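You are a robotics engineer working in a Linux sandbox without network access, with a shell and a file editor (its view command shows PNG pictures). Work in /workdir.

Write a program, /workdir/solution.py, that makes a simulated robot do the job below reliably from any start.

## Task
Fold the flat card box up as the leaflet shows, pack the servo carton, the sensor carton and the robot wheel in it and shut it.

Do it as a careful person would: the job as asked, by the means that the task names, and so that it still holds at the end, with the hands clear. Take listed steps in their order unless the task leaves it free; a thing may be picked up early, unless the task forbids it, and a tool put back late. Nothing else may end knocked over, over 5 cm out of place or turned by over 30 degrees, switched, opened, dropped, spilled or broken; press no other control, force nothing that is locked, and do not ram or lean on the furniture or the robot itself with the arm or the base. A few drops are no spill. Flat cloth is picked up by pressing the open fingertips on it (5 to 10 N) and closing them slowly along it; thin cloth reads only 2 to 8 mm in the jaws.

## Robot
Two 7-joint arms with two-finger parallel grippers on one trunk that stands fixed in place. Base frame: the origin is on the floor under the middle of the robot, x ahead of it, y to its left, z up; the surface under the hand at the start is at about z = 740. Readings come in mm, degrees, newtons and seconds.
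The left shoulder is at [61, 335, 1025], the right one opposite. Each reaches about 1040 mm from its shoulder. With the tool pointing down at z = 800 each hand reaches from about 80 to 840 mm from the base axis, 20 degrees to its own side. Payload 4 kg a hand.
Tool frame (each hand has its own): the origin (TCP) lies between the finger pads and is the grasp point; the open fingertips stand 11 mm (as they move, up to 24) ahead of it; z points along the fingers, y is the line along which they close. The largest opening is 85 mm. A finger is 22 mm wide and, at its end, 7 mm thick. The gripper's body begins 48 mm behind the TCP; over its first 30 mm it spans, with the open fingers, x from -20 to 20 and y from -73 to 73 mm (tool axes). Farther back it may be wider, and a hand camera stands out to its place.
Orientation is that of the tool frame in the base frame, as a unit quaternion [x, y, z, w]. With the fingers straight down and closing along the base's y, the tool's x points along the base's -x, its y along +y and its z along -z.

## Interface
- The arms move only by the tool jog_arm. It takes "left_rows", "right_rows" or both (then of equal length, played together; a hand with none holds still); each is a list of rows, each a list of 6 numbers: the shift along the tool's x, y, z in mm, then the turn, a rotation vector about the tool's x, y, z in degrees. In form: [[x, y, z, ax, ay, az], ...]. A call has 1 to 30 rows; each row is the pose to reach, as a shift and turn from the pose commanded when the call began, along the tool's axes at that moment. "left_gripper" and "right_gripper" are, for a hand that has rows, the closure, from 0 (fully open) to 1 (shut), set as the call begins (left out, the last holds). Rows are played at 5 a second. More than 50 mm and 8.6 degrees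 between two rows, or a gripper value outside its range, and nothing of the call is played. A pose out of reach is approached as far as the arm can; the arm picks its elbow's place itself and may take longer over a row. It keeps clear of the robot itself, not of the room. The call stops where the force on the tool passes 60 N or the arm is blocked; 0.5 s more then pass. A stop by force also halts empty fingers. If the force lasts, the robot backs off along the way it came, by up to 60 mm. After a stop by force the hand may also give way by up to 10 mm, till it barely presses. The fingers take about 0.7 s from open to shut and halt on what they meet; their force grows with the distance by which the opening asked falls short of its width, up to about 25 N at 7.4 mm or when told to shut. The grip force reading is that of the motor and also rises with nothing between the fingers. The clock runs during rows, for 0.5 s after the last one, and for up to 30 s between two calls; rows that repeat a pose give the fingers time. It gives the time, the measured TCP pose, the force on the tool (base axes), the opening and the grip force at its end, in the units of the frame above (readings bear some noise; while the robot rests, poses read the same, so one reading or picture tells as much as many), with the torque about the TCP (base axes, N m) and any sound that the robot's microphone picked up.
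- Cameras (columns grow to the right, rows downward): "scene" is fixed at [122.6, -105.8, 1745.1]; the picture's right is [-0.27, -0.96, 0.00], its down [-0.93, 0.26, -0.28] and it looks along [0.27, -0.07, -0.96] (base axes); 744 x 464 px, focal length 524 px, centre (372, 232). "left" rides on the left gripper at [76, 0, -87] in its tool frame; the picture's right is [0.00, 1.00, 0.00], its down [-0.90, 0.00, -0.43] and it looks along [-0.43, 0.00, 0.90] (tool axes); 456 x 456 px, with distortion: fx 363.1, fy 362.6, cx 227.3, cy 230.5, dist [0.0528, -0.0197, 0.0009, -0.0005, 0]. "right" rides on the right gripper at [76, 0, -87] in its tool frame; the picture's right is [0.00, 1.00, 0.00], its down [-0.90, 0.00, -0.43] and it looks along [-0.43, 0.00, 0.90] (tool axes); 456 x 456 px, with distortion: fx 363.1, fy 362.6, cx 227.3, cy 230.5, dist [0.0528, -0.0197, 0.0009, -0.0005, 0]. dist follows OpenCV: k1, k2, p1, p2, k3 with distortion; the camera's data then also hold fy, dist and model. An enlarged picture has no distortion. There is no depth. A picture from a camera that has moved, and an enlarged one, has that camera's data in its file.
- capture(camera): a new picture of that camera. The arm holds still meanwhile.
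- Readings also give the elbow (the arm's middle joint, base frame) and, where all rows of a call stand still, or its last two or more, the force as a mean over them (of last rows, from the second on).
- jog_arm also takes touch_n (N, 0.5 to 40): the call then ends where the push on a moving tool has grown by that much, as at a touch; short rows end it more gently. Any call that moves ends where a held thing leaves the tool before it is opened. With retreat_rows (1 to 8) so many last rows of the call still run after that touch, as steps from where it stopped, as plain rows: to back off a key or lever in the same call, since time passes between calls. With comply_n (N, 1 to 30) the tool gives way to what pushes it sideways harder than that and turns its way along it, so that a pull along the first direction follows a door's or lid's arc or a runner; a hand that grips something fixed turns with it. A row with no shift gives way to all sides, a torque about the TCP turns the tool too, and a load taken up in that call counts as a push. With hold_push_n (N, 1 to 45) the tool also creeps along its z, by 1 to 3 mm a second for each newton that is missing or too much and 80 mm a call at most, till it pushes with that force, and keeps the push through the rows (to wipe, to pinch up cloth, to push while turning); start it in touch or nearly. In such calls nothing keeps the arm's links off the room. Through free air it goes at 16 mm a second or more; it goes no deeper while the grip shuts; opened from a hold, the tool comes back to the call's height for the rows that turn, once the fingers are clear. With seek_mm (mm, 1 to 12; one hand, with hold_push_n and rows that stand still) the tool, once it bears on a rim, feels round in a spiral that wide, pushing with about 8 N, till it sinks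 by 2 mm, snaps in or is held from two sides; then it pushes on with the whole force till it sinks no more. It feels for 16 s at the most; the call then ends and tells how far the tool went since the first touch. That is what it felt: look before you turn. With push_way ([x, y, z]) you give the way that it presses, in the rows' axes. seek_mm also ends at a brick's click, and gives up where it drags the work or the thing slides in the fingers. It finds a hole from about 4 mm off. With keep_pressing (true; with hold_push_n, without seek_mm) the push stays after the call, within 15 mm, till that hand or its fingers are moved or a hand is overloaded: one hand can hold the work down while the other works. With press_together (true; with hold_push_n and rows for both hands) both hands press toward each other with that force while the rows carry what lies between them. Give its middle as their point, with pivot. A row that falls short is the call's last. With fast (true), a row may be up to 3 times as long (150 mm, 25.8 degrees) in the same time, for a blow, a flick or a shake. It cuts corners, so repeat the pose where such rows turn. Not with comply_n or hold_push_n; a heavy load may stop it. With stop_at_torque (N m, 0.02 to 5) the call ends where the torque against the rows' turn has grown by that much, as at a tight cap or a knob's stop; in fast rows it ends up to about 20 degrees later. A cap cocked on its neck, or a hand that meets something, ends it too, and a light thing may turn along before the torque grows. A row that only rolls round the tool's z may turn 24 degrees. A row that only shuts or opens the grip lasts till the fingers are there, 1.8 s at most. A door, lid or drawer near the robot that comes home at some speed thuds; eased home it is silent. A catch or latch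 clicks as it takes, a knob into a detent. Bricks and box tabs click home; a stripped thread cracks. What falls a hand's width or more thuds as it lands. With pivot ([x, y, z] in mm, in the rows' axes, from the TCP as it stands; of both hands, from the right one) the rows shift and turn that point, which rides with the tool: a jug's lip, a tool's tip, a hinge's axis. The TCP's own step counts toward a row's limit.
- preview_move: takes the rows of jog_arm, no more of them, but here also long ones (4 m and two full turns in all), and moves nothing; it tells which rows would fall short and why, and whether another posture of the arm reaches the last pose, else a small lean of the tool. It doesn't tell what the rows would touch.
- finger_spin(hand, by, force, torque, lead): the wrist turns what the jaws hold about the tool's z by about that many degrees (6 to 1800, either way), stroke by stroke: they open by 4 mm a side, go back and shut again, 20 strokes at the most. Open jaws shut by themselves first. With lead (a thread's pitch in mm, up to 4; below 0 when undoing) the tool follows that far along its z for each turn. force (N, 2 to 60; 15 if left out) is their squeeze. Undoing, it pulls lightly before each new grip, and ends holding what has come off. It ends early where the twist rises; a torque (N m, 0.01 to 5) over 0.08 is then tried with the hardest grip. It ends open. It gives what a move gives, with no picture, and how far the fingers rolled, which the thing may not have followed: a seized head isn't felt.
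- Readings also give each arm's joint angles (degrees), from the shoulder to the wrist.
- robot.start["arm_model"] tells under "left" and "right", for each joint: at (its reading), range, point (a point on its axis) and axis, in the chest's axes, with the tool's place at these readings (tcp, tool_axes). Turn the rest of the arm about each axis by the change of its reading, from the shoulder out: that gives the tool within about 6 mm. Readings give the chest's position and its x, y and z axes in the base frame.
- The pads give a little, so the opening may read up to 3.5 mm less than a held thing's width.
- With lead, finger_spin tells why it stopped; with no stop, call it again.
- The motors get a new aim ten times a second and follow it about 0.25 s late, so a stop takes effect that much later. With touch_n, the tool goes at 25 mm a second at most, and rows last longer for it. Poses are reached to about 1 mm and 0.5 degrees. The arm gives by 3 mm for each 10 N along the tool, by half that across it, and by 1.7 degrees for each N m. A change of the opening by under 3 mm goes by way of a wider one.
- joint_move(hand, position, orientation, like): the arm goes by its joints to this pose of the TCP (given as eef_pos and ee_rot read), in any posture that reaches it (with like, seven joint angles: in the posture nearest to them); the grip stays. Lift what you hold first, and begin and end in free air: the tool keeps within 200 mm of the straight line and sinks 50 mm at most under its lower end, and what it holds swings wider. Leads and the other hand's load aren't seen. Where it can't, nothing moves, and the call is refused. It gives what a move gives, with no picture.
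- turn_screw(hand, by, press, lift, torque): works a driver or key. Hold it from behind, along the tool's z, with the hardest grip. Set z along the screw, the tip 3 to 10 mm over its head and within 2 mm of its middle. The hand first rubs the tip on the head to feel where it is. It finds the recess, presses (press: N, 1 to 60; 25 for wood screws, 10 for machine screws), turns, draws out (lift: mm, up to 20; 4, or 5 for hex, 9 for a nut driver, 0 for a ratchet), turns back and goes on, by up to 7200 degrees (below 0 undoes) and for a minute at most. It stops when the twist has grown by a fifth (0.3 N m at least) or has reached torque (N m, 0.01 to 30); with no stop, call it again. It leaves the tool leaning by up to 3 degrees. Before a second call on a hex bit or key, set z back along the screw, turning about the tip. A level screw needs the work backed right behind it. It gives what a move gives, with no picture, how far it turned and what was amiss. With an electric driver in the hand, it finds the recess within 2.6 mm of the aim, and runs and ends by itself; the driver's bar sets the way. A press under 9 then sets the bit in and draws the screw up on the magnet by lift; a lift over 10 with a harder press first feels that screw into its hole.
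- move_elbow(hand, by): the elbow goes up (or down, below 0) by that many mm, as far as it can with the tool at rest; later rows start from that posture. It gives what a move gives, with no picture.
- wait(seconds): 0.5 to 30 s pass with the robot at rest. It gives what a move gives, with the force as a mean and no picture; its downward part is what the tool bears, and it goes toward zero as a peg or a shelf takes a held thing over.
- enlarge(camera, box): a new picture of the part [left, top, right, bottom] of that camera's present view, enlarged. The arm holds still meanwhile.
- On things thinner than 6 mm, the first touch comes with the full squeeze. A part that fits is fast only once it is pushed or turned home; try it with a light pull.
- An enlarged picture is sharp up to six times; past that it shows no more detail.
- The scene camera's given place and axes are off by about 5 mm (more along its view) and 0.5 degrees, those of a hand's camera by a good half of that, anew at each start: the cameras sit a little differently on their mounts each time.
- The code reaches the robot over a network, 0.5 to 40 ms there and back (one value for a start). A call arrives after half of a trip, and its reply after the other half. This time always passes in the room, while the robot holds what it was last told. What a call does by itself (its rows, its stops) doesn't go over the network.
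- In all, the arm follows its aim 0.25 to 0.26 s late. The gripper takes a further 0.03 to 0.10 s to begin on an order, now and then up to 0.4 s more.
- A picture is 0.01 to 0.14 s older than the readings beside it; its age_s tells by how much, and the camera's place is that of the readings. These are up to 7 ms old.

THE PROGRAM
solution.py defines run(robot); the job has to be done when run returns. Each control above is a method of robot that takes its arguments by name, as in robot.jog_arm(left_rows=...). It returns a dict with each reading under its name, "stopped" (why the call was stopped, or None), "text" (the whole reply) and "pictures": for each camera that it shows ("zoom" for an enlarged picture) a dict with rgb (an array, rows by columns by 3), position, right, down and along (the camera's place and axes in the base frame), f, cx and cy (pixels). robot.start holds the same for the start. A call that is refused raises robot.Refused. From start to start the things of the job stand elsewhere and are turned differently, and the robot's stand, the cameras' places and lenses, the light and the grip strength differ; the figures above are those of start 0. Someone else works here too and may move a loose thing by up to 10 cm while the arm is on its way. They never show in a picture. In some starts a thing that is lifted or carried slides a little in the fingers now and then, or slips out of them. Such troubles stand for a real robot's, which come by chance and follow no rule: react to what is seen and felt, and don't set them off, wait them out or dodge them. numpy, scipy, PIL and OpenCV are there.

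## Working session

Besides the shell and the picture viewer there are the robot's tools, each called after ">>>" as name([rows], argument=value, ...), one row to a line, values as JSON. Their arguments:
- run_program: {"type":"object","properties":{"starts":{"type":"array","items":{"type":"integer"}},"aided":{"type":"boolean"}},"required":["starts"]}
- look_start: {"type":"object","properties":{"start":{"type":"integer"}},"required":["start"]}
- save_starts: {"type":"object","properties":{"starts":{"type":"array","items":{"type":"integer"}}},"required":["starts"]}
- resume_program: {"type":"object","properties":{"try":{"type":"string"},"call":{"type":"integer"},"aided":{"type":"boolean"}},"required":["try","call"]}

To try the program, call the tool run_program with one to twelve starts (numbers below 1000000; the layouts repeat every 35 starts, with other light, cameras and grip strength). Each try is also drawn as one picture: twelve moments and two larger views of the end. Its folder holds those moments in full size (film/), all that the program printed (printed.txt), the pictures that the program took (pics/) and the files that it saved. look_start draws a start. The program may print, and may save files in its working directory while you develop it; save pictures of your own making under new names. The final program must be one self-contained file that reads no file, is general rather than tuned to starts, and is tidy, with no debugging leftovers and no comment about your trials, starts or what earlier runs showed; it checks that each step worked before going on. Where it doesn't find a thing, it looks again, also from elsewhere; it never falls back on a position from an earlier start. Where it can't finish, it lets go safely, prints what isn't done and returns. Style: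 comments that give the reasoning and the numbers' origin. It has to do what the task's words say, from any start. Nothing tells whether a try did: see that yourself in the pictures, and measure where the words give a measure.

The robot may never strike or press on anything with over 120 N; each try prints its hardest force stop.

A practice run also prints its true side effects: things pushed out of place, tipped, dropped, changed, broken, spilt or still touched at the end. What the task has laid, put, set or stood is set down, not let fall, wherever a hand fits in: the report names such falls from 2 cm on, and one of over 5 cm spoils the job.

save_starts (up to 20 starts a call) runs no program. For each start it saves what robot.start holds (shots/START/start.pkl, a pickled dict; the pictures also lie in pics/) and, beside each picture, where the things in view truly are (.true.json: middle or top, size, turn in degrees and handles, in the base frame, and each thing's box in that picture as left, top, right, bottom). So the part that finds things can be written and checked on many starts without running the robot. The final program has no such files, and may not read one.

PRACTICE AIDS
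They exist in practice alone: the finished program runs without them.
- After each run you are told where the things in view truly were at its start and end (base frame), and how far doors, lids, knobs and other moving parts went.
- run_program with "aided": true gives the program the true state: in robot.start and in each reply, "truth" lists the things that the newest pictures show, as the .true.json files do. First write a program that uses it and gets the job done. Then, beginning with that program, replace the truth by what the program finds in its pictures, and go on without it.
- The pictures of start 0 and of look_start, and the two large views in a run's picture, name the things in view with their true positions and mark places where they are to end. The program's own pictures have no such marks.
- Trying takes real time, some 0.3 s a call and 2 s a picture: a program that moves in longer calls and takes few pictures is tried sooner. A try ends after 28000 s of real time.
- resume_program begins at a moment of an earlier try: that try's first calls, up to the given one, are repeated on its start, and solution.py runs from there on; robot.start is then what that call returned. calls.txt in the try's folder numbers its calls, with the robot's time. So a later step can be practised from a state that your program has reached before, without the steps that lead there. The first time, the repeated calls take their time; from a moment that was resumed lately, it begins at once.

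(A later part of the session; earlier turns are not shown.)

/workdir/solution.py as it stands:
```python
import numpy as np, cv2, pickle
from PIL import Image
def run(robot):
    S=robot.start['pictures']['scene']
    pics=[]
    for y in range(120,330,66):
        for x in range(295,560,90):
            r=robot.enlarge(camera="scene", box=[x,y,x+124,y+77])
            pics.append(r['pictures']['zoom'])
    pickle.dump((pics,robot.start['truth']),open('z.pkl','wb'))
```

View /workdir/w/ortho.png

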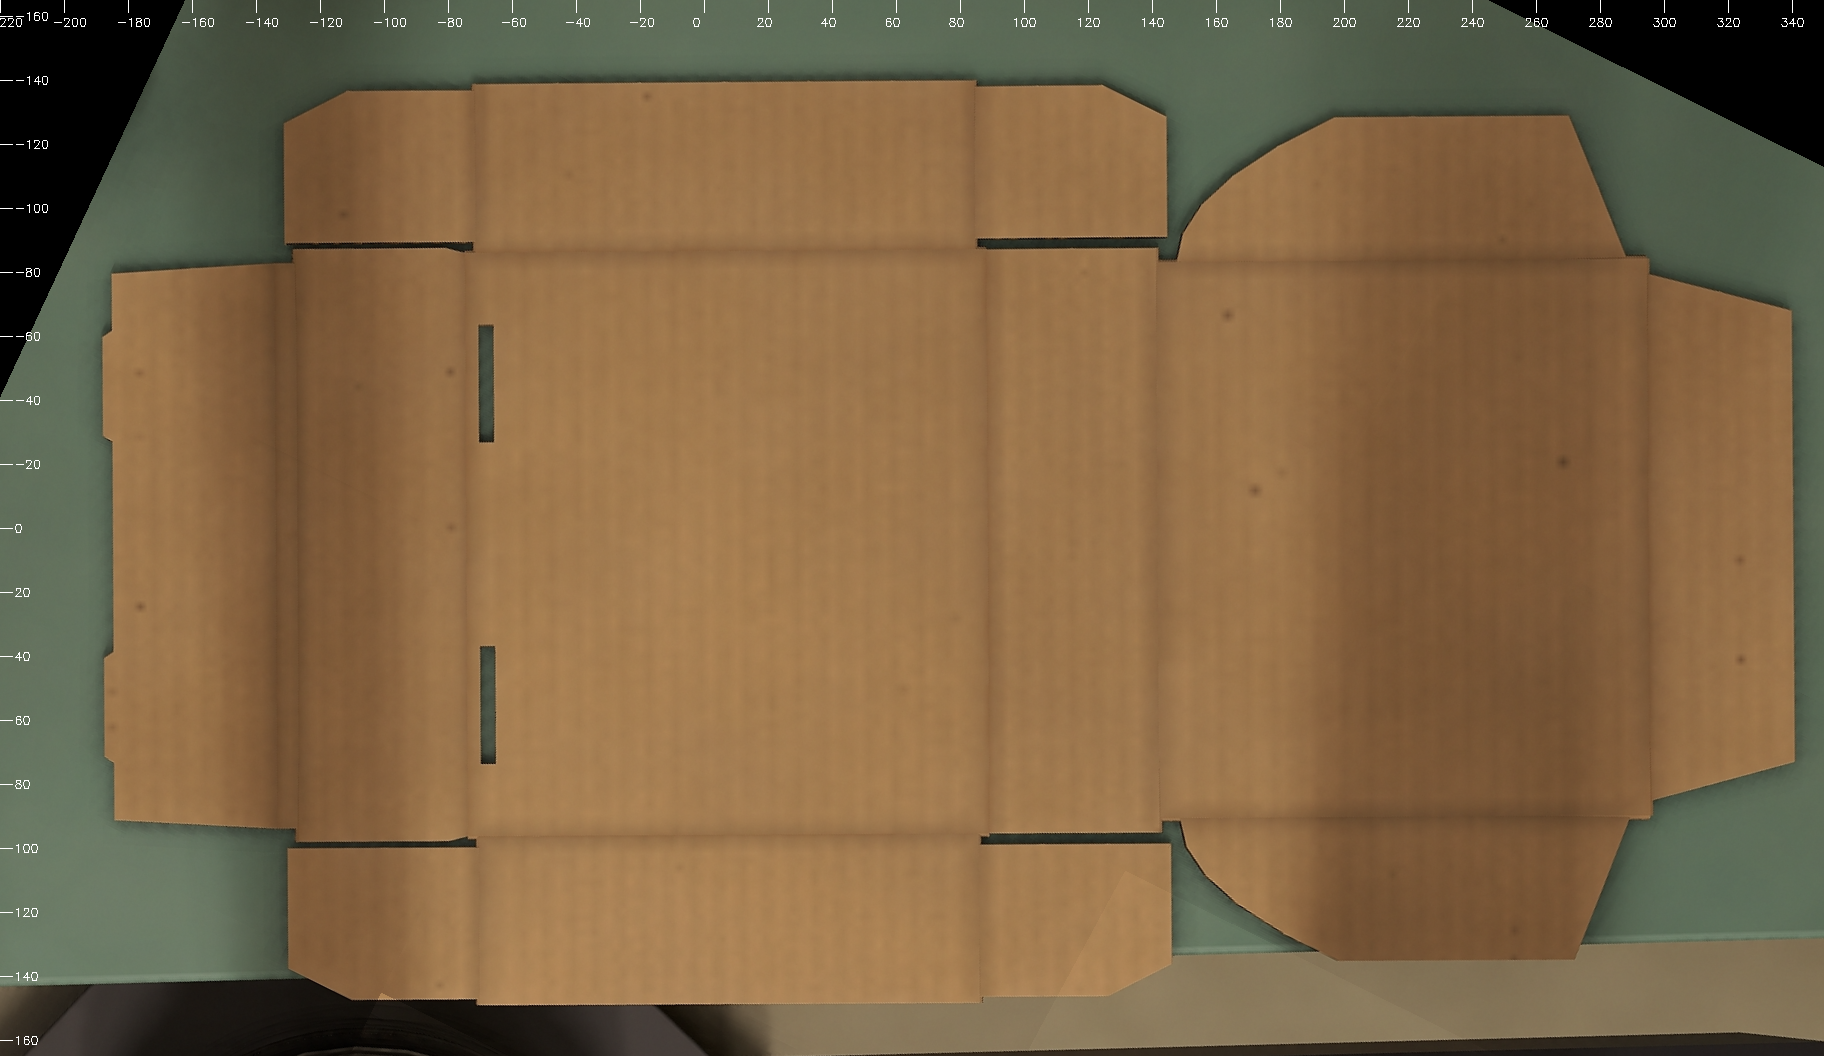

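```bash
cd /workdir
cat > w/lib.py <<'E'
import numpy as np, cv2, pickle, time
from scipy.spatial.transform import Rotation as Rot
np.set_printoptions(precision=1,suppress=True,linewidth=200)
V=lambda *a: np.array(a,float)
def unit(v): v=np.asarray(v,float); return v/np.linalg.norm(v)
def rot(axis,deg): return Rot.from_rotvec(unit(axis)*np.radians(deg)).as_matrix()
def frame(z,x):
    z=unit(z); x=unit(np.asarray(x,float)-z*np.dot(x,z)); return np.c_[x,np.cross(z,x),z]
def down(az): return frame([0,0,-1],[np.cos(np.radians(az)),np.sin(np.radians(az)),0])
class Bot:
    def __init__(s,robot):
        s.r=robot; s.last=robot.start; s.cmd={h:s.pose(h) for h in ('left','right')}; s.n=0
    def pose(s,h): return V(*s.last[h+'_eef_pos']),Rot.from_quat(s.last[h+'_ee_rot']).as_matrix()
    def force(s,h): return V(*s.last[h+'_ft_force'])
    def call(s,name,**k):
        r=getattr(s.r,name)(**k); s.n+=1
        if 'left_eef_pos' in r: s.last=r
        return r
    def play(s,paths,grip={},**kw):
        n=max(len(p) for p in paths.values())
        paths={h:p+[p[-1]]*(n-len(p)) for h,p in paths.items()}
        for i in range(0,n,30):
            a=dict(kw)
            for h,p in paths.items():
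                p0,R0=s.cmd[h]
                a[h+'_rows']=[[float(v) for v in np.r_[R0.T@(q-p0),np.degrees(Rot.from_matrix(R0.T@R).as_rotvec())]] for q,R in p[i:i+30]]
                if h in grip: a[h+'_gripper']=grip[h]
            r=s.call('jog_arm',**a)
            for h,p in paths.items(): s.cmd[h]=p[i:i+30][-1]
            if r['stopped']:
                print('stopped:',r['stopped'])
                for h in paths: s.cmd[h]=s.pose(h)
                break
        return r
    def line(s,a,b,step=45,turn=8,n=1):
        (p,R),(q,Q)=a,b; w=Rot.from_matrix(R.T@Q).as_rotvec()
        n=max(n,int(np.ceil(max(np.linalg.norm(q-p)/step,np.degrees(np.linalg.norm(w))/turn))))
        return [(p+(q-p)*k/n,R@Rot.from_rotvec(w*k/n).as_matrix()) for k in range(1,n+1)]
    def route(s,h,way,step=45,turn=8):
        out=[];a=s.cmd[h]
        for b in way: out+=s.line(a,b,step,turn); a=b
        return out
    def go(s,h,p=None,R=None,step=45,grip=None,hold=0,**kw):
        p=s.cmd[h][0] if p is None else V(*p); R=s.cmd[h][1] if R is None else R
        return s.play({h:s.route(h,[(p,R)],step)+[(p,R)]*hold},{} if grip is None else {h:grip},**kw)
    def show(s,h,tag=''):
        p,R=s.pose(h); q,Q=s.cmd[h]
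        print(tag,h,'t',s.last['time'],'p',p,'err',p-q,np.degrees(Rot.from_matrix(R@Q.T).as_rotvec()),'F',s.force(h),'w',s.last[h+'_gripper_width'])
    def truth(s,cams=('scene',)):
        d={}
        for c in cams:
            r=s.r.capture(camera=c); s.n+=1
            for t in r.get('truth',[]): d[t['name'].replace('flat card box ','')]=t
        return d
    def angles(s,tag='',cams=('scene',)):
        d=s.truth(cams); b=d.get('flat card box')
        print(tag,'n',s.n,{k:t['now'] for k,t in d.items() if 'now' in t}, b and (b['centre'],b['yaw'],b['tilt']))
        return d
E
cat > w/e1.py <<'E'
def run(robot):
    b=Bot(robot)
    r=b.go('left',[430,60,900],grip=1)
    print(r['text']); print(r.keys(), r['pictures'].keys())
    t=time.time()
    b.go('left',[430,60,900],down(270))
    print('real',time.time()-t)
    # right camera looks at left gripper from the side
    b.play({'right':b.route('right',[(V(430,-300,950),down(180)),(V(430,-200,900),down(90))])})
    b.show('right')
    Rr=rot([1,0,0],64.5)@down(270)
    b.call('joint_move',hand='right',position=[430,-120,930],orientation=list(Rot.from_matrix(rot([1,0,0],90+25.5)@down(90)).as_quat())) if 0 else None
    b.play({'right':b.route('right',[(V(430,-200,900),rot([1,0,0],60)@down(90)),(V(430,-150,880),rot([1,0,0],90)@down(90))])})
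    b.show('right'); print(b.last['text'])
    b.call('capture',camera='right')
    b.go('left',R=down(180)); b.call('capture',camera='right')
    b.go('left',grip=0,hold=4); b.call('capture',camera='right')
    b.go('left',grip=0.7,hold=4); b.call('capture',camera='right');b.show('left')
E
cat w/lib.py w/e1.py > solution.py
```

```text
(no output)
```

>>> run_program(starts=[2], aided=true)

```text
start 2: the program ran to its end; ended at 18 s after 11 calls; force stops 0; side effects: none; picture: runs/007_start2/film.png
truly, at the start (base frame, mm): flat card box middle [425.0, -216.0, 741.0], turned -177.0 degrees; servo carton middle [411.0, 88.0, 752.0], turned 141.0 degrees; flat card box inside top [425.0, -217.0, 743.0], turned -177.0 degrees; sensor carton middle [248.0, -61.0, 750.0], turned -115.0 degrees; robot wheel middle [561.0, 141.0, 750.0], turned 131.0 degrees; flat card box left side middle [543.0, -210.0, 741.0], turned to 0.0 degrees (shut 90.0, open 0.0); box leaflet middle [697.0, -174.0, 873.0], turned -86.0 degrees; flat card box left back ear middle [548.0, -317.0, 741.0], turned to 0.0 degrees (shut 90.0, open 0.0); flat card box back wall middle [430.0, -324.0, 741.0], turned to -0.0 degrees (shut 90.0, open 0.0); flat card box left front ear middle [538.0, -103.0, 741.0], turned to -0.0 degrees (shut 90.0, open 0.0); flat card box front wall middle [420.0, -107.0, 741.0], turned to -0.0 degrees (shut 90.0, open 0.0); flat card box wall top middle [419.0, -78.0, 741.0], turned to -0.0 degrees (shut 90.0, open 0.0); flat card box right side middle [307.0, -221.0, 741.0], turned to 0.0 degrees (shut 90.0, open 0.0); flat card box lid middle [435.0, -427.0, 741.0], turned to 0.0 degrees (shut 90.0, open 0.0); flat card box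 left lid wing middle [543.0, -425.0, 741.0], turned to 0.0 degrees (shut 90.0, open 0.0); flat card box right back ear middle [312.0, -329.0, 741.0], turned to 0.0 degrees (shut 90.0, open 0.0)
truly, at the end (base frame, mm): flat card box middle [425.0, -216.0, 741.0], turned -177.0 degrees; servo carton middle [411.0, 88.0, 752.0], turned 141.0 degrees; flat card box inside top [425.0, -217.0, 743.0], turned -177.0 degrees; sensor carton middle [248.0, -61.0, 750.0], turned -115.0 degrees; robot wheel middle [561.0, 141.0, 750.0], turned 131.0 degrees; flat card box front wall middle [420.0, -107.0, 741.0], turned to -0.0 degrees (shut 90.0, open 0.0); flat card box wall top middle [419.0, -78.0, 741.0], turned to -0.0 degrees (shut 90.0, open 0.0); flat card box inner wall middle [417.0, -48.0, 741.0], turned to -0.0 degrees (shut 90.0, open 0.0); flat card box left front ear middle [538.0, -103.0, 741.0], turned to -0.0 degrees (shut 90.0, open 0.0); flat card box left side middle [543.0, -210.0, 741.0], turned to 0.0 degrees (shut 90.0, open 0.0); flat card box right front ear middle [302.0, -114.0, 741.0], turned to -0.0 degrees (shut 90.0, open 0.0); flat card box right side middle [307.0, -221.0, 741.0], turned to 0.0 degrees (shut 90.0, open 0.0); flat card box back wall middle [430.0, -324.0, 741.0], turned to -0.0 degrees (shut 90.0, open 0.0); flat card box left back ear middle [548.0, -317.0, 741.0], turned to 0.0 degrees (shut 90.0, open 0.0); flat card box right back ear middle [312.0, -329.0, 741.0], turned to 0.0 degrees (shut 90.0, open 0.0); box leaflet middle [697.0, -174.0, 873.0], turned -86.0 degrees
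truly, parts that move: flat card box left side turns from 90 (shut) to 0 (open) degrees: 0 at the start, 0 to 0 on the way, 0 at the end; flat card box left back ear turns from 90 (shut) to 0 (open) degrees: 0 at the start, 0 to 0 on the way, 0 at the end; flat card box back wall turns from 90 (shut) to 0 (open) degrees: -0 at the start, -0 to -0 on the way, -0 at the end; flat card box left front ear turns from 90 (shut) to 0 (open) degrees: -0 at the start, -0 to -0 on the way, -0 at the end; flat card box front wall turns from 90 (shut) to 0 (open) degrees: -0 at the start, -0 to -0 on the way, -0 at the end; flat card box wall top turns from 90 (shut) to 0 (open) degrees: -0 at the start, -0 to -0 on the way, -0 at the end; flat card box right side turns from 90 (shut) to 0 (open) degrees: 0 at the start, 0 to 0 on the way, 0 at the end; flat card box lid turns from 90 (shut) to 0 (open) degrees: 0 at the start, 0 to 0 on the way, 0 at the end
time: 1.4
left_eef_pos: [430.5, 61.7, 901.8]
left_ee_rot: [-0.001, 1.0, 0.003, -0.002]
left_ft_force: [-1.0, -0.5, 0.4]
left_ft_torque: [0.05, -0.05, 0.0]
left_gripper_width: 0.0
left_gripper_force: 19.6
left_joint angles: [17.2, 32.0, -28.2, 95.8, 17.5, 56.9, 128.4]
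left_elbow: [273.2, 272.2, 1380.2]
right_eef_pos: [485.4, -244.4, 1035.8]
right_ee_rot: [0.0, 1.0, 0.0, 0.0]
right_ft_force: [-0.5, 0.0, -0.1]
right_ft_torque: [-0.03, -0.03, 0.01]
right_gripper_width: 85.1
right_gripper_force: 0.0
right_joint angles: [-31.4, 36.2, -75.0, 85.2, 34.9, 85.1, 136.3]
right_elbow: [261.9, -463.0, 1368.9]
left joints allow a turn about the tool's z of: [90.0, -360.0]
chest position: [0.2, 0.1, 1024.9]
chest axes: [[1.0, 0.0, 0.0], [0.0, 1.0, 0.0], [0.0, 0.0, 1.0]]
dict_keys(['stopped', 'text', 'time', 'left_eef_pos', 'left_ee_rot', 'left_ft_force', 'left_ft_torque', 'left_gripper_width', 'left_gripper_force', 'left_joint angles', 'left_elbow', 'right_eef_pos', 'right_ee_rot', 'right_ft_force', 'right_ft_torque', 'right_gripper_width', 'right_gripper_force', 'right_joint angles', 'right_elbow', "left joints allow a turn about the tool's z of", 'chest position', 'chest axes', 'truth', 'pictures']) dict_keys([])
real 3.2516820430755615
 right t 7.8 p [ 428.6 -202.1  898.7] err [-1.4 -2.1 -1.3] [-0.2  0.2 -0. ] F [-0.5  0.7 -0.6] w 85.1
 right t 10.7 p [ 427.6 -150.4  879.5] err [-2.4 -0.4 -0.5] [ 0.2 -0.1  0.1] F [-0.2  0.8 -0.1] w 85.1
time: 10.7
left_eef_pos: [429.9, 59.6, 900.2]
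left_ee_rot: [0.707, -0.707, -0.002, 0.001]
left_ft_force: [-0.6, -0.2, 0.1]
left_ft_torque: [0.01, 0.01, 0.0]
left_gripper_width: 0.0
left_gripper_force: 19.8
left_joint angles: [32.8, 29.2, -4.6, 96.5, 2.7, 54.6, 51.5]
left_elbow: [235.7, 224.8, 1391.7]
right_eef_pos: [427.6, -150.4, 879.5]
right_ee_rot: [0.498, 0.5, 0.501, -0.501]
right_ft_force: [-0.2, 0.8, -0.1]
right_ft_torque: [-0.01, 0.03, 0.02]
right_gripper_width: 85.1
right_gripper_force: 0.1
right_joint angles: [-63.6, 104.1, -72.7, 111.1, 6.4, 39.9, 106.9]
right_elbow: [232.6, -703.3, 927.6]
right joints allow a turn about the tool's z of: [350.0, -100.0]
chest position: [0.2, 0.1, 1024.9]
chest axes: [[1.0, 0.0, 0.0], [0.0, 1.0, 0.0], [0.0, 0.0, 1.0]]
 left t 18.2 p [430.1  60.2 900.4] err [0.1 0.2 0.4] [-0.2 -0.1 -0.1] F [0.6 0.5 0.6] w 25.2
```

```bash
cd /workdir; cat > w/mont.py <<'E'
import sys,cv2,numpy as np,glob
# mont.py out cols scale files...
out,cols,sc=sys.argv[1],int(sys.argv[2]),float(sys.argv[3])
ims=[]
for f in sys.argv[4:]:
    m=cv2.imread(f); m=cv2.resize(m,None,fx=sc,fy=sc,interpolation=cv2.INTER_AREA if sc<1 else cv2.INTER_CUBIC)
    cv2.putText(m,f.split('/')[-1][:-4],(4,14),0,0.5,(0,255,255),1); ims.append(m)
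h=max(m.shape[0] for m in ims); w=max(m.shape[1] for m in ims)
W=np.zeros((h*((len(ims)+cols-1)//cols),w*cols,3),np.uint8)
for i,m in enumerate(ims): W[i//cols*h:i//cols*h+m.shape[0],i%cols*w:i%cols*w+m.shape[1]]=m
cv2.imwrite(out,W)
E
ls runs/007_start2/pics; python3 w/mont.py w/m.png 2 1.5 $(ls runs/007_start2/pics/*_right.png | tail -4); cat $(ls runs/007_start2/pics/*_right.json | tail -1)
```

```text
000_left.json
000_left.png
000_right.json
000_right.png
000_scene.json
000_scene.png
006_right.json
006_right.png
009_right.json
009_right.png
011_right.json
011_right.png
013_right.json
013_right.png
{"position": [428.0, -237.5, 955.4], "right": [1.0, 0.0012, 0.0032], "down": [0.0033, -0.4306, -0.9026], "along": [0.0003, 0.9026, -0.4306], "f": 363.1, "cx": 227.3, "cy": 230.5, "fy": 362.6, "dist": [0.0528, -0.0197, 0.0009, -0.0005, 0], "model": "radial", "age_s": 0.109}
```

View /workdir/w/m.png

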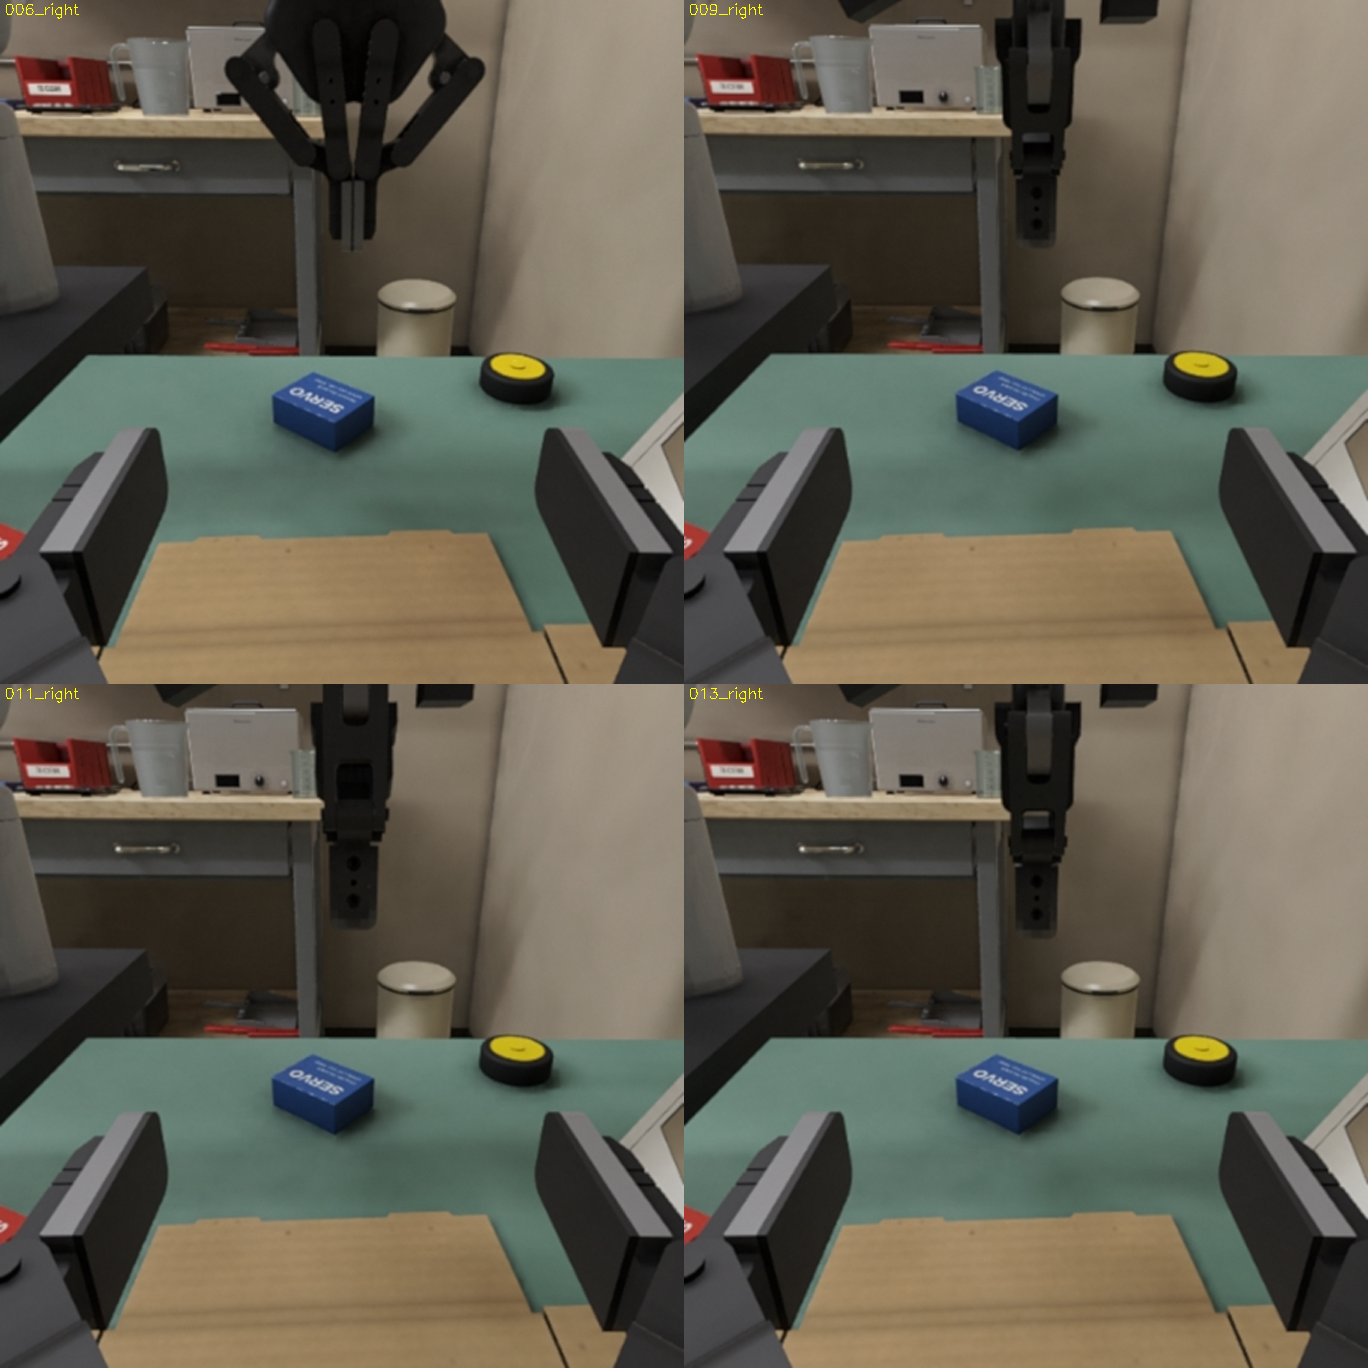

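```bash
cd /workdir
cat > w/e2.py <<'E'
def run(robot):
    b=Bot(robot)
    T={t['name']:t for t in robot.start['truth']}
    bx=T['flat card box']; a=bx['yaw']; B=rot([0,0,1],a); O=V(*bx['centre'][:2],740)
    W=lambda x,y,z: O+B@V(x,y,z)
    TIP=24
    def tcp(p,R): return p-R[:,2]*TIP
    # left holds, tilted 40 deg toward box front (-y)
    RL=B@frame([0,np.sin(np.radians(40)),-np.cos(np.radians(40))],[0,-1,0])
    RR=B@frame([0,0,-1],[1,0,0])
    b.play({'left':b.route('left',[(tcp(W(0,-50,120),RL),RL)]),'right':b.route('right',[(tcp(W(170,30,200),RR),RR)])},{'left':1,'right':1})
    b.play({'left':b.route('left',[(tcp(W(0,-30,25),RL),RL)]),'right':b.route('right',[(tcp(W(170,30,15),RR),RR)])})
    b.show('left');b.show('right')
    r=b.go('right',tcp(W(170,30,-10),RR),step=1.5,touch_n=3); b.show('right','touch')
    for i in range(3):
        b.go('right',b.cmd['right'][0]+V(0,0,0.5),hold=3); b.show('right','up')
    r=b.go('left',tcp(W(0,-30,-10),RL),step=1.5,touch_n=3); b.show('left','touch')
    r=b.go('left',hold=8,hold_push_n=20,push_way=list(RL.T@V(0,0,-1)),keep_pressing=True); b.show('left','press'); print(r['text'])
    b.angles()
E
cat w/lib.py w/e2.py > solution.py
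```

```text
(no output)
```

>>> run_program(starts=[2], aided=true)

```text
start 2: the program ran to its end; ended at 17 s after 9 calls; force stops 0; side effects: kit box is still touched; picture: runs/008_start2/film.png
truly, at the start (base frame, mm): flat card box middle [425.0, -216.0, 741.0], turned -177.0 degrees; servo carton middle [411.0, 88.0, 752.0], turned 141.0 degrees; flat card box inside top [425.0, -217.0, 743.0], turned -177.0 degrees; sensor carton middle [248.0, -61.0, 750.0], turned -115.0 degrees; robot wheel middle [561.0, 141.0, 750.0], turned 131.0 degrees; flat card box left side middle [543.0, -210.0, 741.0], turned to 0.0 degrees (shut 90.0, open 0.0); box leaflet middle [697.0, -174.0, 873.0], turned -86.0 degrees; flat card box left back ear middle [548.0, -317.0, 741.0], turned to 0.0 degrees (shut 90.0, open 0.0); flat card box back wall middle [430.0, -324.0, 741.0], turned to -0.0 degrees (shut 90.0, open 0.0); flat card box left front ear middle [538.0, -103.0, 741.0], turned to -0.0 degrees (shut 90.0, open 0.0); flat card box front wall middle [420.0, -107.0, 741.0], turned to -0.0 degrees (shut 90.0, open 0.0); flat card box wall top middle [419.0, -78.0, 741.0], turned to -0.0 degrees (shut 90.0, open 0.0); flat card box right side middle [307.0, -221.0, 741.0], turned to 0.0 degrees (shut 90.0, open 0.0); flat card box lid middle [435.0, -427.0, 741.0], turned to 0.0 degrees (shut 90.0, open 0.0); flat card box left lid wing middle [543.0, -425.0, 741.0], turned to 0.0 degrees (shut 90.0, open 0.0); flat card box right back ear middle [312.0, -329.0, 741.0], turned to 0.0 degrees (shut 90.0, open 0.0)
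truly, at the end (base frame, mm): flat card box middle [425.0, -216.0, 741.0], turned -177.0 degrees; servo carton middle [411.0, 88.0, 752.0], turned 141.0 degrees; sensor carton middle [248.0, -61.0, 750.0], turned -115.0 degrees; robot wheel middle [561.0, 141.0, 750.0], turned 131.0 degrees; flat card box front wall middle [420.0, -108.0, 741.0], turned to 0.0 degrees (shut 90.0, open 0.0); flat card box right side middle [307.0, -222.0, 741.0], turned to 0.0 degrees (shut 90.0, open 0.0); flat card box wall top middle [419.0, -78.0, 741.0], turned to -0.0 degrees (shut 90.0, open 0.0); flat card box right back ear middle [313.0, -329.0, 741.0], turned to 0.0 degrees (shut 90.0, open 0.0); flat card box inner wall middle [418.0, -49.0, 742.0], turned to -0.0 degrees (shut 90.0, open 0.0); flat card box left side middle [543.0, -211.0, 741.0], turned to 0.0 degrees (shut 90.0, open 0.0); flat card box left front ear middle [538.0, -103.0, 742.0], turned to 0.0 degrees (shut 90.0, open 0.0); flat card box right front ear middle [303.0, -114.0, 741.0], turned to 0.0 degrees (shut 90.0, open 0.0); flat card box back wall middle [431.0, -324.0, 741.0], turned to 0.0 degrees (shut 90.0, open 0.0); flat card box left back ear middle [548.0, -318.0, 741.0], turned to 0.0 degrees (shut 90.0, open 0.0); flat card box right lid wing middle [328.0, -436.0, 741.0], turned to 0.0 degrees (shut 90.0, open 0.0); flat card box lid middle [435.0, -427.0, 741.0], turned to -0.0 degrees (shut 90.0, open 0.0)
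truly, parts that move: flat card box left side turns from 90 (shut) to 0 (open) degrees: 0 at the start, 0 to 0 on the way, 0 at the end; flat card box left back ear turns from 90 (shut) to 0 (open) degrees: 0 at the start, 0 to 0 on the way, 0 at the end; flat card box back wall turns from 90 (shut) to 0 (open) degrees: -0 at the start, -0 to -0 on the way, 0 at the end; flat card box left front ear turns from 90 (shut) to 0 (open) degrees: -0 at the start, -0 to -0 on the way, 0 at the end; flat card box front wall turns from 90 (shut) to 0 (open) degrees: -0 at the start, -0 to -0 on the way, 0 at the end; flat card box wall top turns from 90 (shut) to 0 (open) degrees: -0 at the start, -0 to -0 on the way, -0 at the end; flat card box right side turns from 90 (shut) to 0 (open) degrees: 0 at the start, 0 to 0 on the way, 0 at the end; flat card box lid turns from 90 (shut) to 0 (open) degrees: 0 at the start, 0 to 0 on the way, -0 at the end
 left t 6.0 p [ 423.4 -171.   782.1] err [ 0.8 -0.4 -1.3] [-0.  -0.1 -0. ] F [-0.5  0.4  1.2] w 0.0
 right t 6.0 p [ 259.5 -256.5  813. ] err [ 2.7 -1.6 34. ] [-0.   0.3 -0.1] F [ 0.2 -0.3 -0.1] w 0.2
touch right t 7.7 p [ 259.7 -253.8  802.9] err [ 2.9  1.1 48.9] [-0.1  0.9 -0.1] F [ 0.4  0.  -0.1] w 0.2
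up right t 9.0 p [ 259.4 -253.1  804. ] err [ 2.6  1.8 49.5] [-0.   0.9 -0.3] F [-1.  -0.2 -0.2] w 0.2
up right t 10.3 p [ 259.4 -252.8  804.9] err [ 2.6  2.1 49.9] [-0.   0.9 -0.3] F [-0.9 -1.6 -0.6] w 0.2
up right t 11.7 p [ 259.6 -253.   805.9] err [ 2.8  1.9 50.4] [-0.   0.9 -0.3] F [ 0.1  0.8 -0.6] w 0.2
stopped: stopped in row 13 (left hand): the force on the tool changed by as much as was asked; the commanded pose now lies on the row's line, as far along as the tool got
touch left t 14.8 p [ 423.6 -170.7  768.4] err [0. 0. 0.] [0. 0. 0.] F [ 0.   0.9 -0.2] w 0.0
press left t 17.2 p [ 423.7 -171.3  767.7] err [ 0.1 -0.6 -0.7] [-0.6 -0.5 -0.2] F [-1.5  6.5 20.5] w 0.0
time: 17.2
left_eef_pos: [423.7, -171.3, 767.7]
left_ee_rot: [0.648, 0.678, -0.236, 0.255]
left_ft_force: [-1.5, 6.5, 20.5]
left_mean force: [-1.83, 6.15, 17.67]
left_still pressing with: 20
left_ft_torque: [0.02, 0.03, -0.01]
left_gripper_width: 0.0
left_gripper_force: 14.0
left_joint angles: [9.8, 66.1, -51.4, 102.1, 100.4, 11.3, 142.9]
left_elbow: [438.9, 273.6, 1200.2]
right_eef_pos: [259.3, -252.8, 806.1]
right_ee_rot: [-0.024, 1.0, 0.0, -0.008]
right_ft_force: [0.3, 0.3, 0.0]
right_mean force: [0.08, 0.06, -0.02]
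right_ft_torque: [-0.05, 0.01, -0.01]
right_gripper_width: 0.2
right_gripper_force: 17.5
right_joint angles: [-30.4, 57.0, -86.5, 144.7, 71.0, 61.5, 74.7]
right_elbow: [357.8, -515.5, 1260.7]
left joints allow a turn about the tool's z of: [110.0, -350.0]
chest position: [-0.1, 0.3, 1024.9]
chest axes: [[1.0, 0.0, 0.0003], [0.0, 1.0, -0.0003], [-0.0003, 0.0003, 1.0]]
 n 9 {'front wall': 0.0, 'right side': 0.0, 'wall top': -0.0, 'right back ear': 0.0, 'inner wall': -0.0, 'left side': 0.0, 'left front ear': 0.0, 'right front ear': 0.0, 'back wall': 0.0, 'left back ear': 0.0, 'right lid wing': 0.0} ([425.0, -216.0, 741.0], -177.0, 0)
```

```bash
cd /workdir
cat > w/e2.py <<'E'
def run(robot):
    b=Bot(robot)
    T={t['name']:t for t in robot.start['truth']}
    bx=T['flat card box']; a=bx['yaw']; B=rot([0,0,1],a); O=V(*bx['centre'][:2],740)
    W=lambda x,y,z: O+B@V(x,y,z)
    TIP=24
    def tcp(p,R): return p-R[:,2]*TIP
    def tip(h): p,R=b.pose(h); return B.T@(p+R[:,2]*TIP-O)
    def sh(h,tag): print(tag,h,'n',b.n,'tip',tip(h),'cmd-meas',B.T@(b.cmd[h][0]-b.pose(h)[0]),'F',B.T@V(*b.last.get(h+'_mean force',b.force(h))))
    RR=B@frame([0.3,-np.sin(np.radians(40)),-np.cos(np.radians(40))],[0,1,0])
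    RL=B@frame([0,0,-1],[1,0,0])
    b.play({'right':b.route('right',[(tcp(W(-30,70,120),RR),RR)]),'left':b.route('left',[(tcp(W(170,-40,200),RL),RL)])},{'left':1,'right':1})
    b.play({'right':b.route('right',[(tcp(W(-20,50,25),RR),RR)]),'left':b.route('left',[(tcp(W(165,-40,15),RL),RL)])})
    sh('left','');sh('right','')
    r=b.go('right',tcp(W(-20,50,-10),RR),step=1.5,touch_n=3); sh('right','touch')
    r=b.go('right',hold=8,hold_push_n=20,push_way=list(RR.T@V(0,0,-1)),keep_pressing=True); sh('right','press')
    r=b.go('left',tcp(W(165,-40,-10),RL),step=1,touch_n=3); sh('left','touch')
    b.go('left',b.cmd['left'][0]-V(0,0,1.5),hold=4); sh('left','dn')
    for i in range(6):
        b.go('left',b.cmd['left'][0]+V(0,0,0.5),hold=4); sh('left','up')
    b.angles()
E
cat w/lib.py w/e2.py > solution.py
```

```text
(no output)
```

>>> run_program(starts=[2], aided=true)

```text
start 2: the program ran to its end; ended at 24 s after 13 calls; force stops 0; side effects: none; picture: runs/009_start2/film.png
truly, at the start (base frame, mm): flat card box middle [425.0, -216.0, 741.0], turned -177.0 degrees; servo carton middle [411.0, 88.0, 752.0], turned 141.0 degrees; flat card box inside top [425.0, -217.0, 743.0], turned -177.0 degrees; sensor carton middle [248.0, -61.0, 750.0], turned -115.0 degrees; robot wheel middle [561.0, 141.0, 750.0], turned 131.0 degrees; flat card box left side middle [543.0, -210.0, 741.0], turned to 0.0 degrees (shut 90.0, open 0.0); box leaflet middle [697.0, -174.0, 873.0], turned -86.0 degrees; flat card box left back ear middle [548.0, -317.0, 741.0], turned to 0.0 degrees (shut 90.0, open 0.0); flat card box back wall middle [430.0, -324.0, 741.0], turned to -0.0 degrees (shut 90.0, open 0.0); flat card box left front ear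 middle [538.0, -103.0, 741.0], turned to -0.0 degrees (shut 90.0, open 0.0); flat card box front wall middle [420.0, -107.0, 741.0], turned to -0.0 degrees (shut 90.0, open 0.0); flat card box wall top middle [419.0, -78.0, 741.0], turned to -0.0 degrees (shut 90.0, open 0.0); flat card box right side middle [307.0, -221.0, 741.0], turned to 0.0 degrees (shut 90.0, open 0.0); flat card box lid middle [435.0, -427.0, 741.0], turned to 0.0 degrees (shut 90.0, open 0.0); flat card box left lid wing middle [543.0, -425.0, 741.0], turned to 0.0 degrees (shut 90.0, open 0.0); flat card box right back ear middle [312.0, -329.0, 741.0], turned to 0.0 degrees (shut 90.0, open 0.0)
truly, at the end (base frame, mm): flat card box middle [425.0, -216.0, 741.0], turned -177.0 degrees; servo carton middle [411.0, 88.0, 752.0], turned 141.0 degrees; flat card box inside top [425.0, -217.0, 743.0], turned -177.0 degrees; sensor carton middle [248.0, -61.0, 750.0], turned -115.0 degrees; robot wheel middle [561.0, 141.0, 750.0], turned 131.0 degrees; flat card box back wall middle [430.0, -324.0, 741.0], turned to -0.0 degrees (shut 90.0, open 0.0); flat card box right side middle [307.0, -221.0, 741.0], turned to 0.0 degrees (shut 90.0, open 0.0); flat card box right front ear middle [302.0, -114.0, 741.0], turned to -0.0 degrees (shut 90.0, open 0.0); flat card box left back ear middle [548.0, -317.0, 741.0], turned to 0.0 degrees (shut 90.0, open 0.0); flat card box left side middle [543.0, -210.0, 741.0], turned to 0.0 degrees (shut 90.0, open 0.0); flat card box lid middle [435.0, -427.0, 741.0], turned to 0.0 degrees (shut 90.0, open 0.0); flat card box right back ear middle [312.0, -329.0, 741.0], turned to 0.0 degrees (shut 90.0, open 0.0); flat card box left lid wing middle [543.0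, -425.0, 741.0], turned to 0.0 degrees (shut 90.0, open 0.0); flat card box front wall middle [420.0, -107.0, 741.0], turned to -0.0 degrees (shut 90.0, open 0.0); flat card box left front ear middle [538.0, -103.0, 741.0], turned to -0.0 degrees (shut 90.0, open 0.0); flat card box wall top middle [419.0, -78.0, 741.0], turned to -0.0 degrees (shut 90.0, open 0.0)
truly, parts that move: flat card box left side turns from 90 (shut) to 0 (open) degrees: 0 at the start, 0 to 0 on the way, 0 at the end; flat card box left back ear turns from 90 (shut) to 0 (open) degrees: 0 at the start, 0 to 0 on the way, 0 at the end; flat card box back wall turns from 90 (shut) to 0 (open) degrees: -0 at the start, -0 to -0 on the way, -0 at the end; flat card box left front ear turns from 90 (shut) to 0 (open) degrees: -0 at the start, -0 to -0 on the way, -0 at the end; flat card box front wall turns from 90 (shut) to 0 (open) degrees: -0 at the start, -0 to -0 on the way, -0 at the end; flat card box wall top turns from 90 (shut) to 0 (open) degrees: -0 at the start, -0 to -0 on the way, -0 at the end; flat card box right side turns from 90 (shut) to 0 (open) degrees: 0 at the start, 0 to 0 on the way, 0 at the end; flat card box lid turns from 90 (shut) to 0 (open) degrees: 0 at the start, 0 to 0 on the way, 0 at the end
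 left n 2 tip [167.9 -40.5 125.4] cmd-meas [  -2.9    0.5 -110.4] F [ 0.5 -0.3  1.4]
 right n 2 tip [-33.3  53.3 126.4] cmd-meas [   9.4   -1.4 -103.9] F [-0.3 -1.4 -0.7]
touch right n 3 tip [-29.3  55.4 111.3] cmd-meas [   5.3   -3.5 -123.8] F [-0.4  0.  -0.1]
press right n 4 tip [-27.6  55.7 104.2] cmd-meas [   3.5   -3.8 -116.7] F [-0.5  0.1 -0.3]
touch left n 5 tip [168.6 -39.5 101.1] cmd-meas [  -3.7   -0.5 -111.1] F [ 0.2 -0.1  0.5]
dn left n 6 tip [168.7 -39.4 100. ] cmd-meas [  -3.8   -0.5 -111.5] F [-0.2  0.1 -0.1]
up left n 7 tip [168.5 -39.5 101. ] cmd-meas [  -3.6   -0.4 -112. ] F [-0.  -0.2 -0.2]
up left n 8 tip [168.5 -39.5 101. ] cmd-meas [  -3.6   -0.4 -111.5] F [-0.2 -0.1  0.1]
up left n 9 tip [168.5 -39.5 101. ] cmd-meas [  -3.6   -0.4 -111. ] F [-0.1  0.  -0.4]
up left n 10 tip [167.9 -39.5 102. ] cmd-meas [  -3.    -0.5 -111.5] F [ 0.1 -0.2 -0.1]
up left n 11 tip [167.8 -39.5 102. ] cmd-meas [  -2.9   -0.5 -111. ] F [-0.1  0.  -0.2]
up left n 12 tip [168.6 -39.4 102.9] cmd-meas [  -3.7   -0.5 -111.4] F [ 0.  -0.1 -0.2]
 n 13 {'back wall': -0.0, 'right side': 0.0, 'right front ear': -0.0, 'left back ear': 0.0, 'left side': 0.0, 'lid': 0.0, 'right back ear': 0.0, 'left lid wing': 0.0, 'front wall': -0.0, 'left front ear': -0.0, 'wall top': -0.0} ([425.0, -216.0, 741.0], -177.0, 0)
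```

```bash
cd /workdir; ls runs/009_start2/film; python3 w/mont.py w/m.png 2 1 runs/009_start2/film/0[1-3]* runs/009_start2/film/11*
```

```text
00_0s.png
01_0s.png
02_7s.png
03_7s.png
04_13s.png
05_13s.png
06_19s.png
07_19s.png
08_24s.png
09_24s.png
10_24s.png
11_24s.png
```

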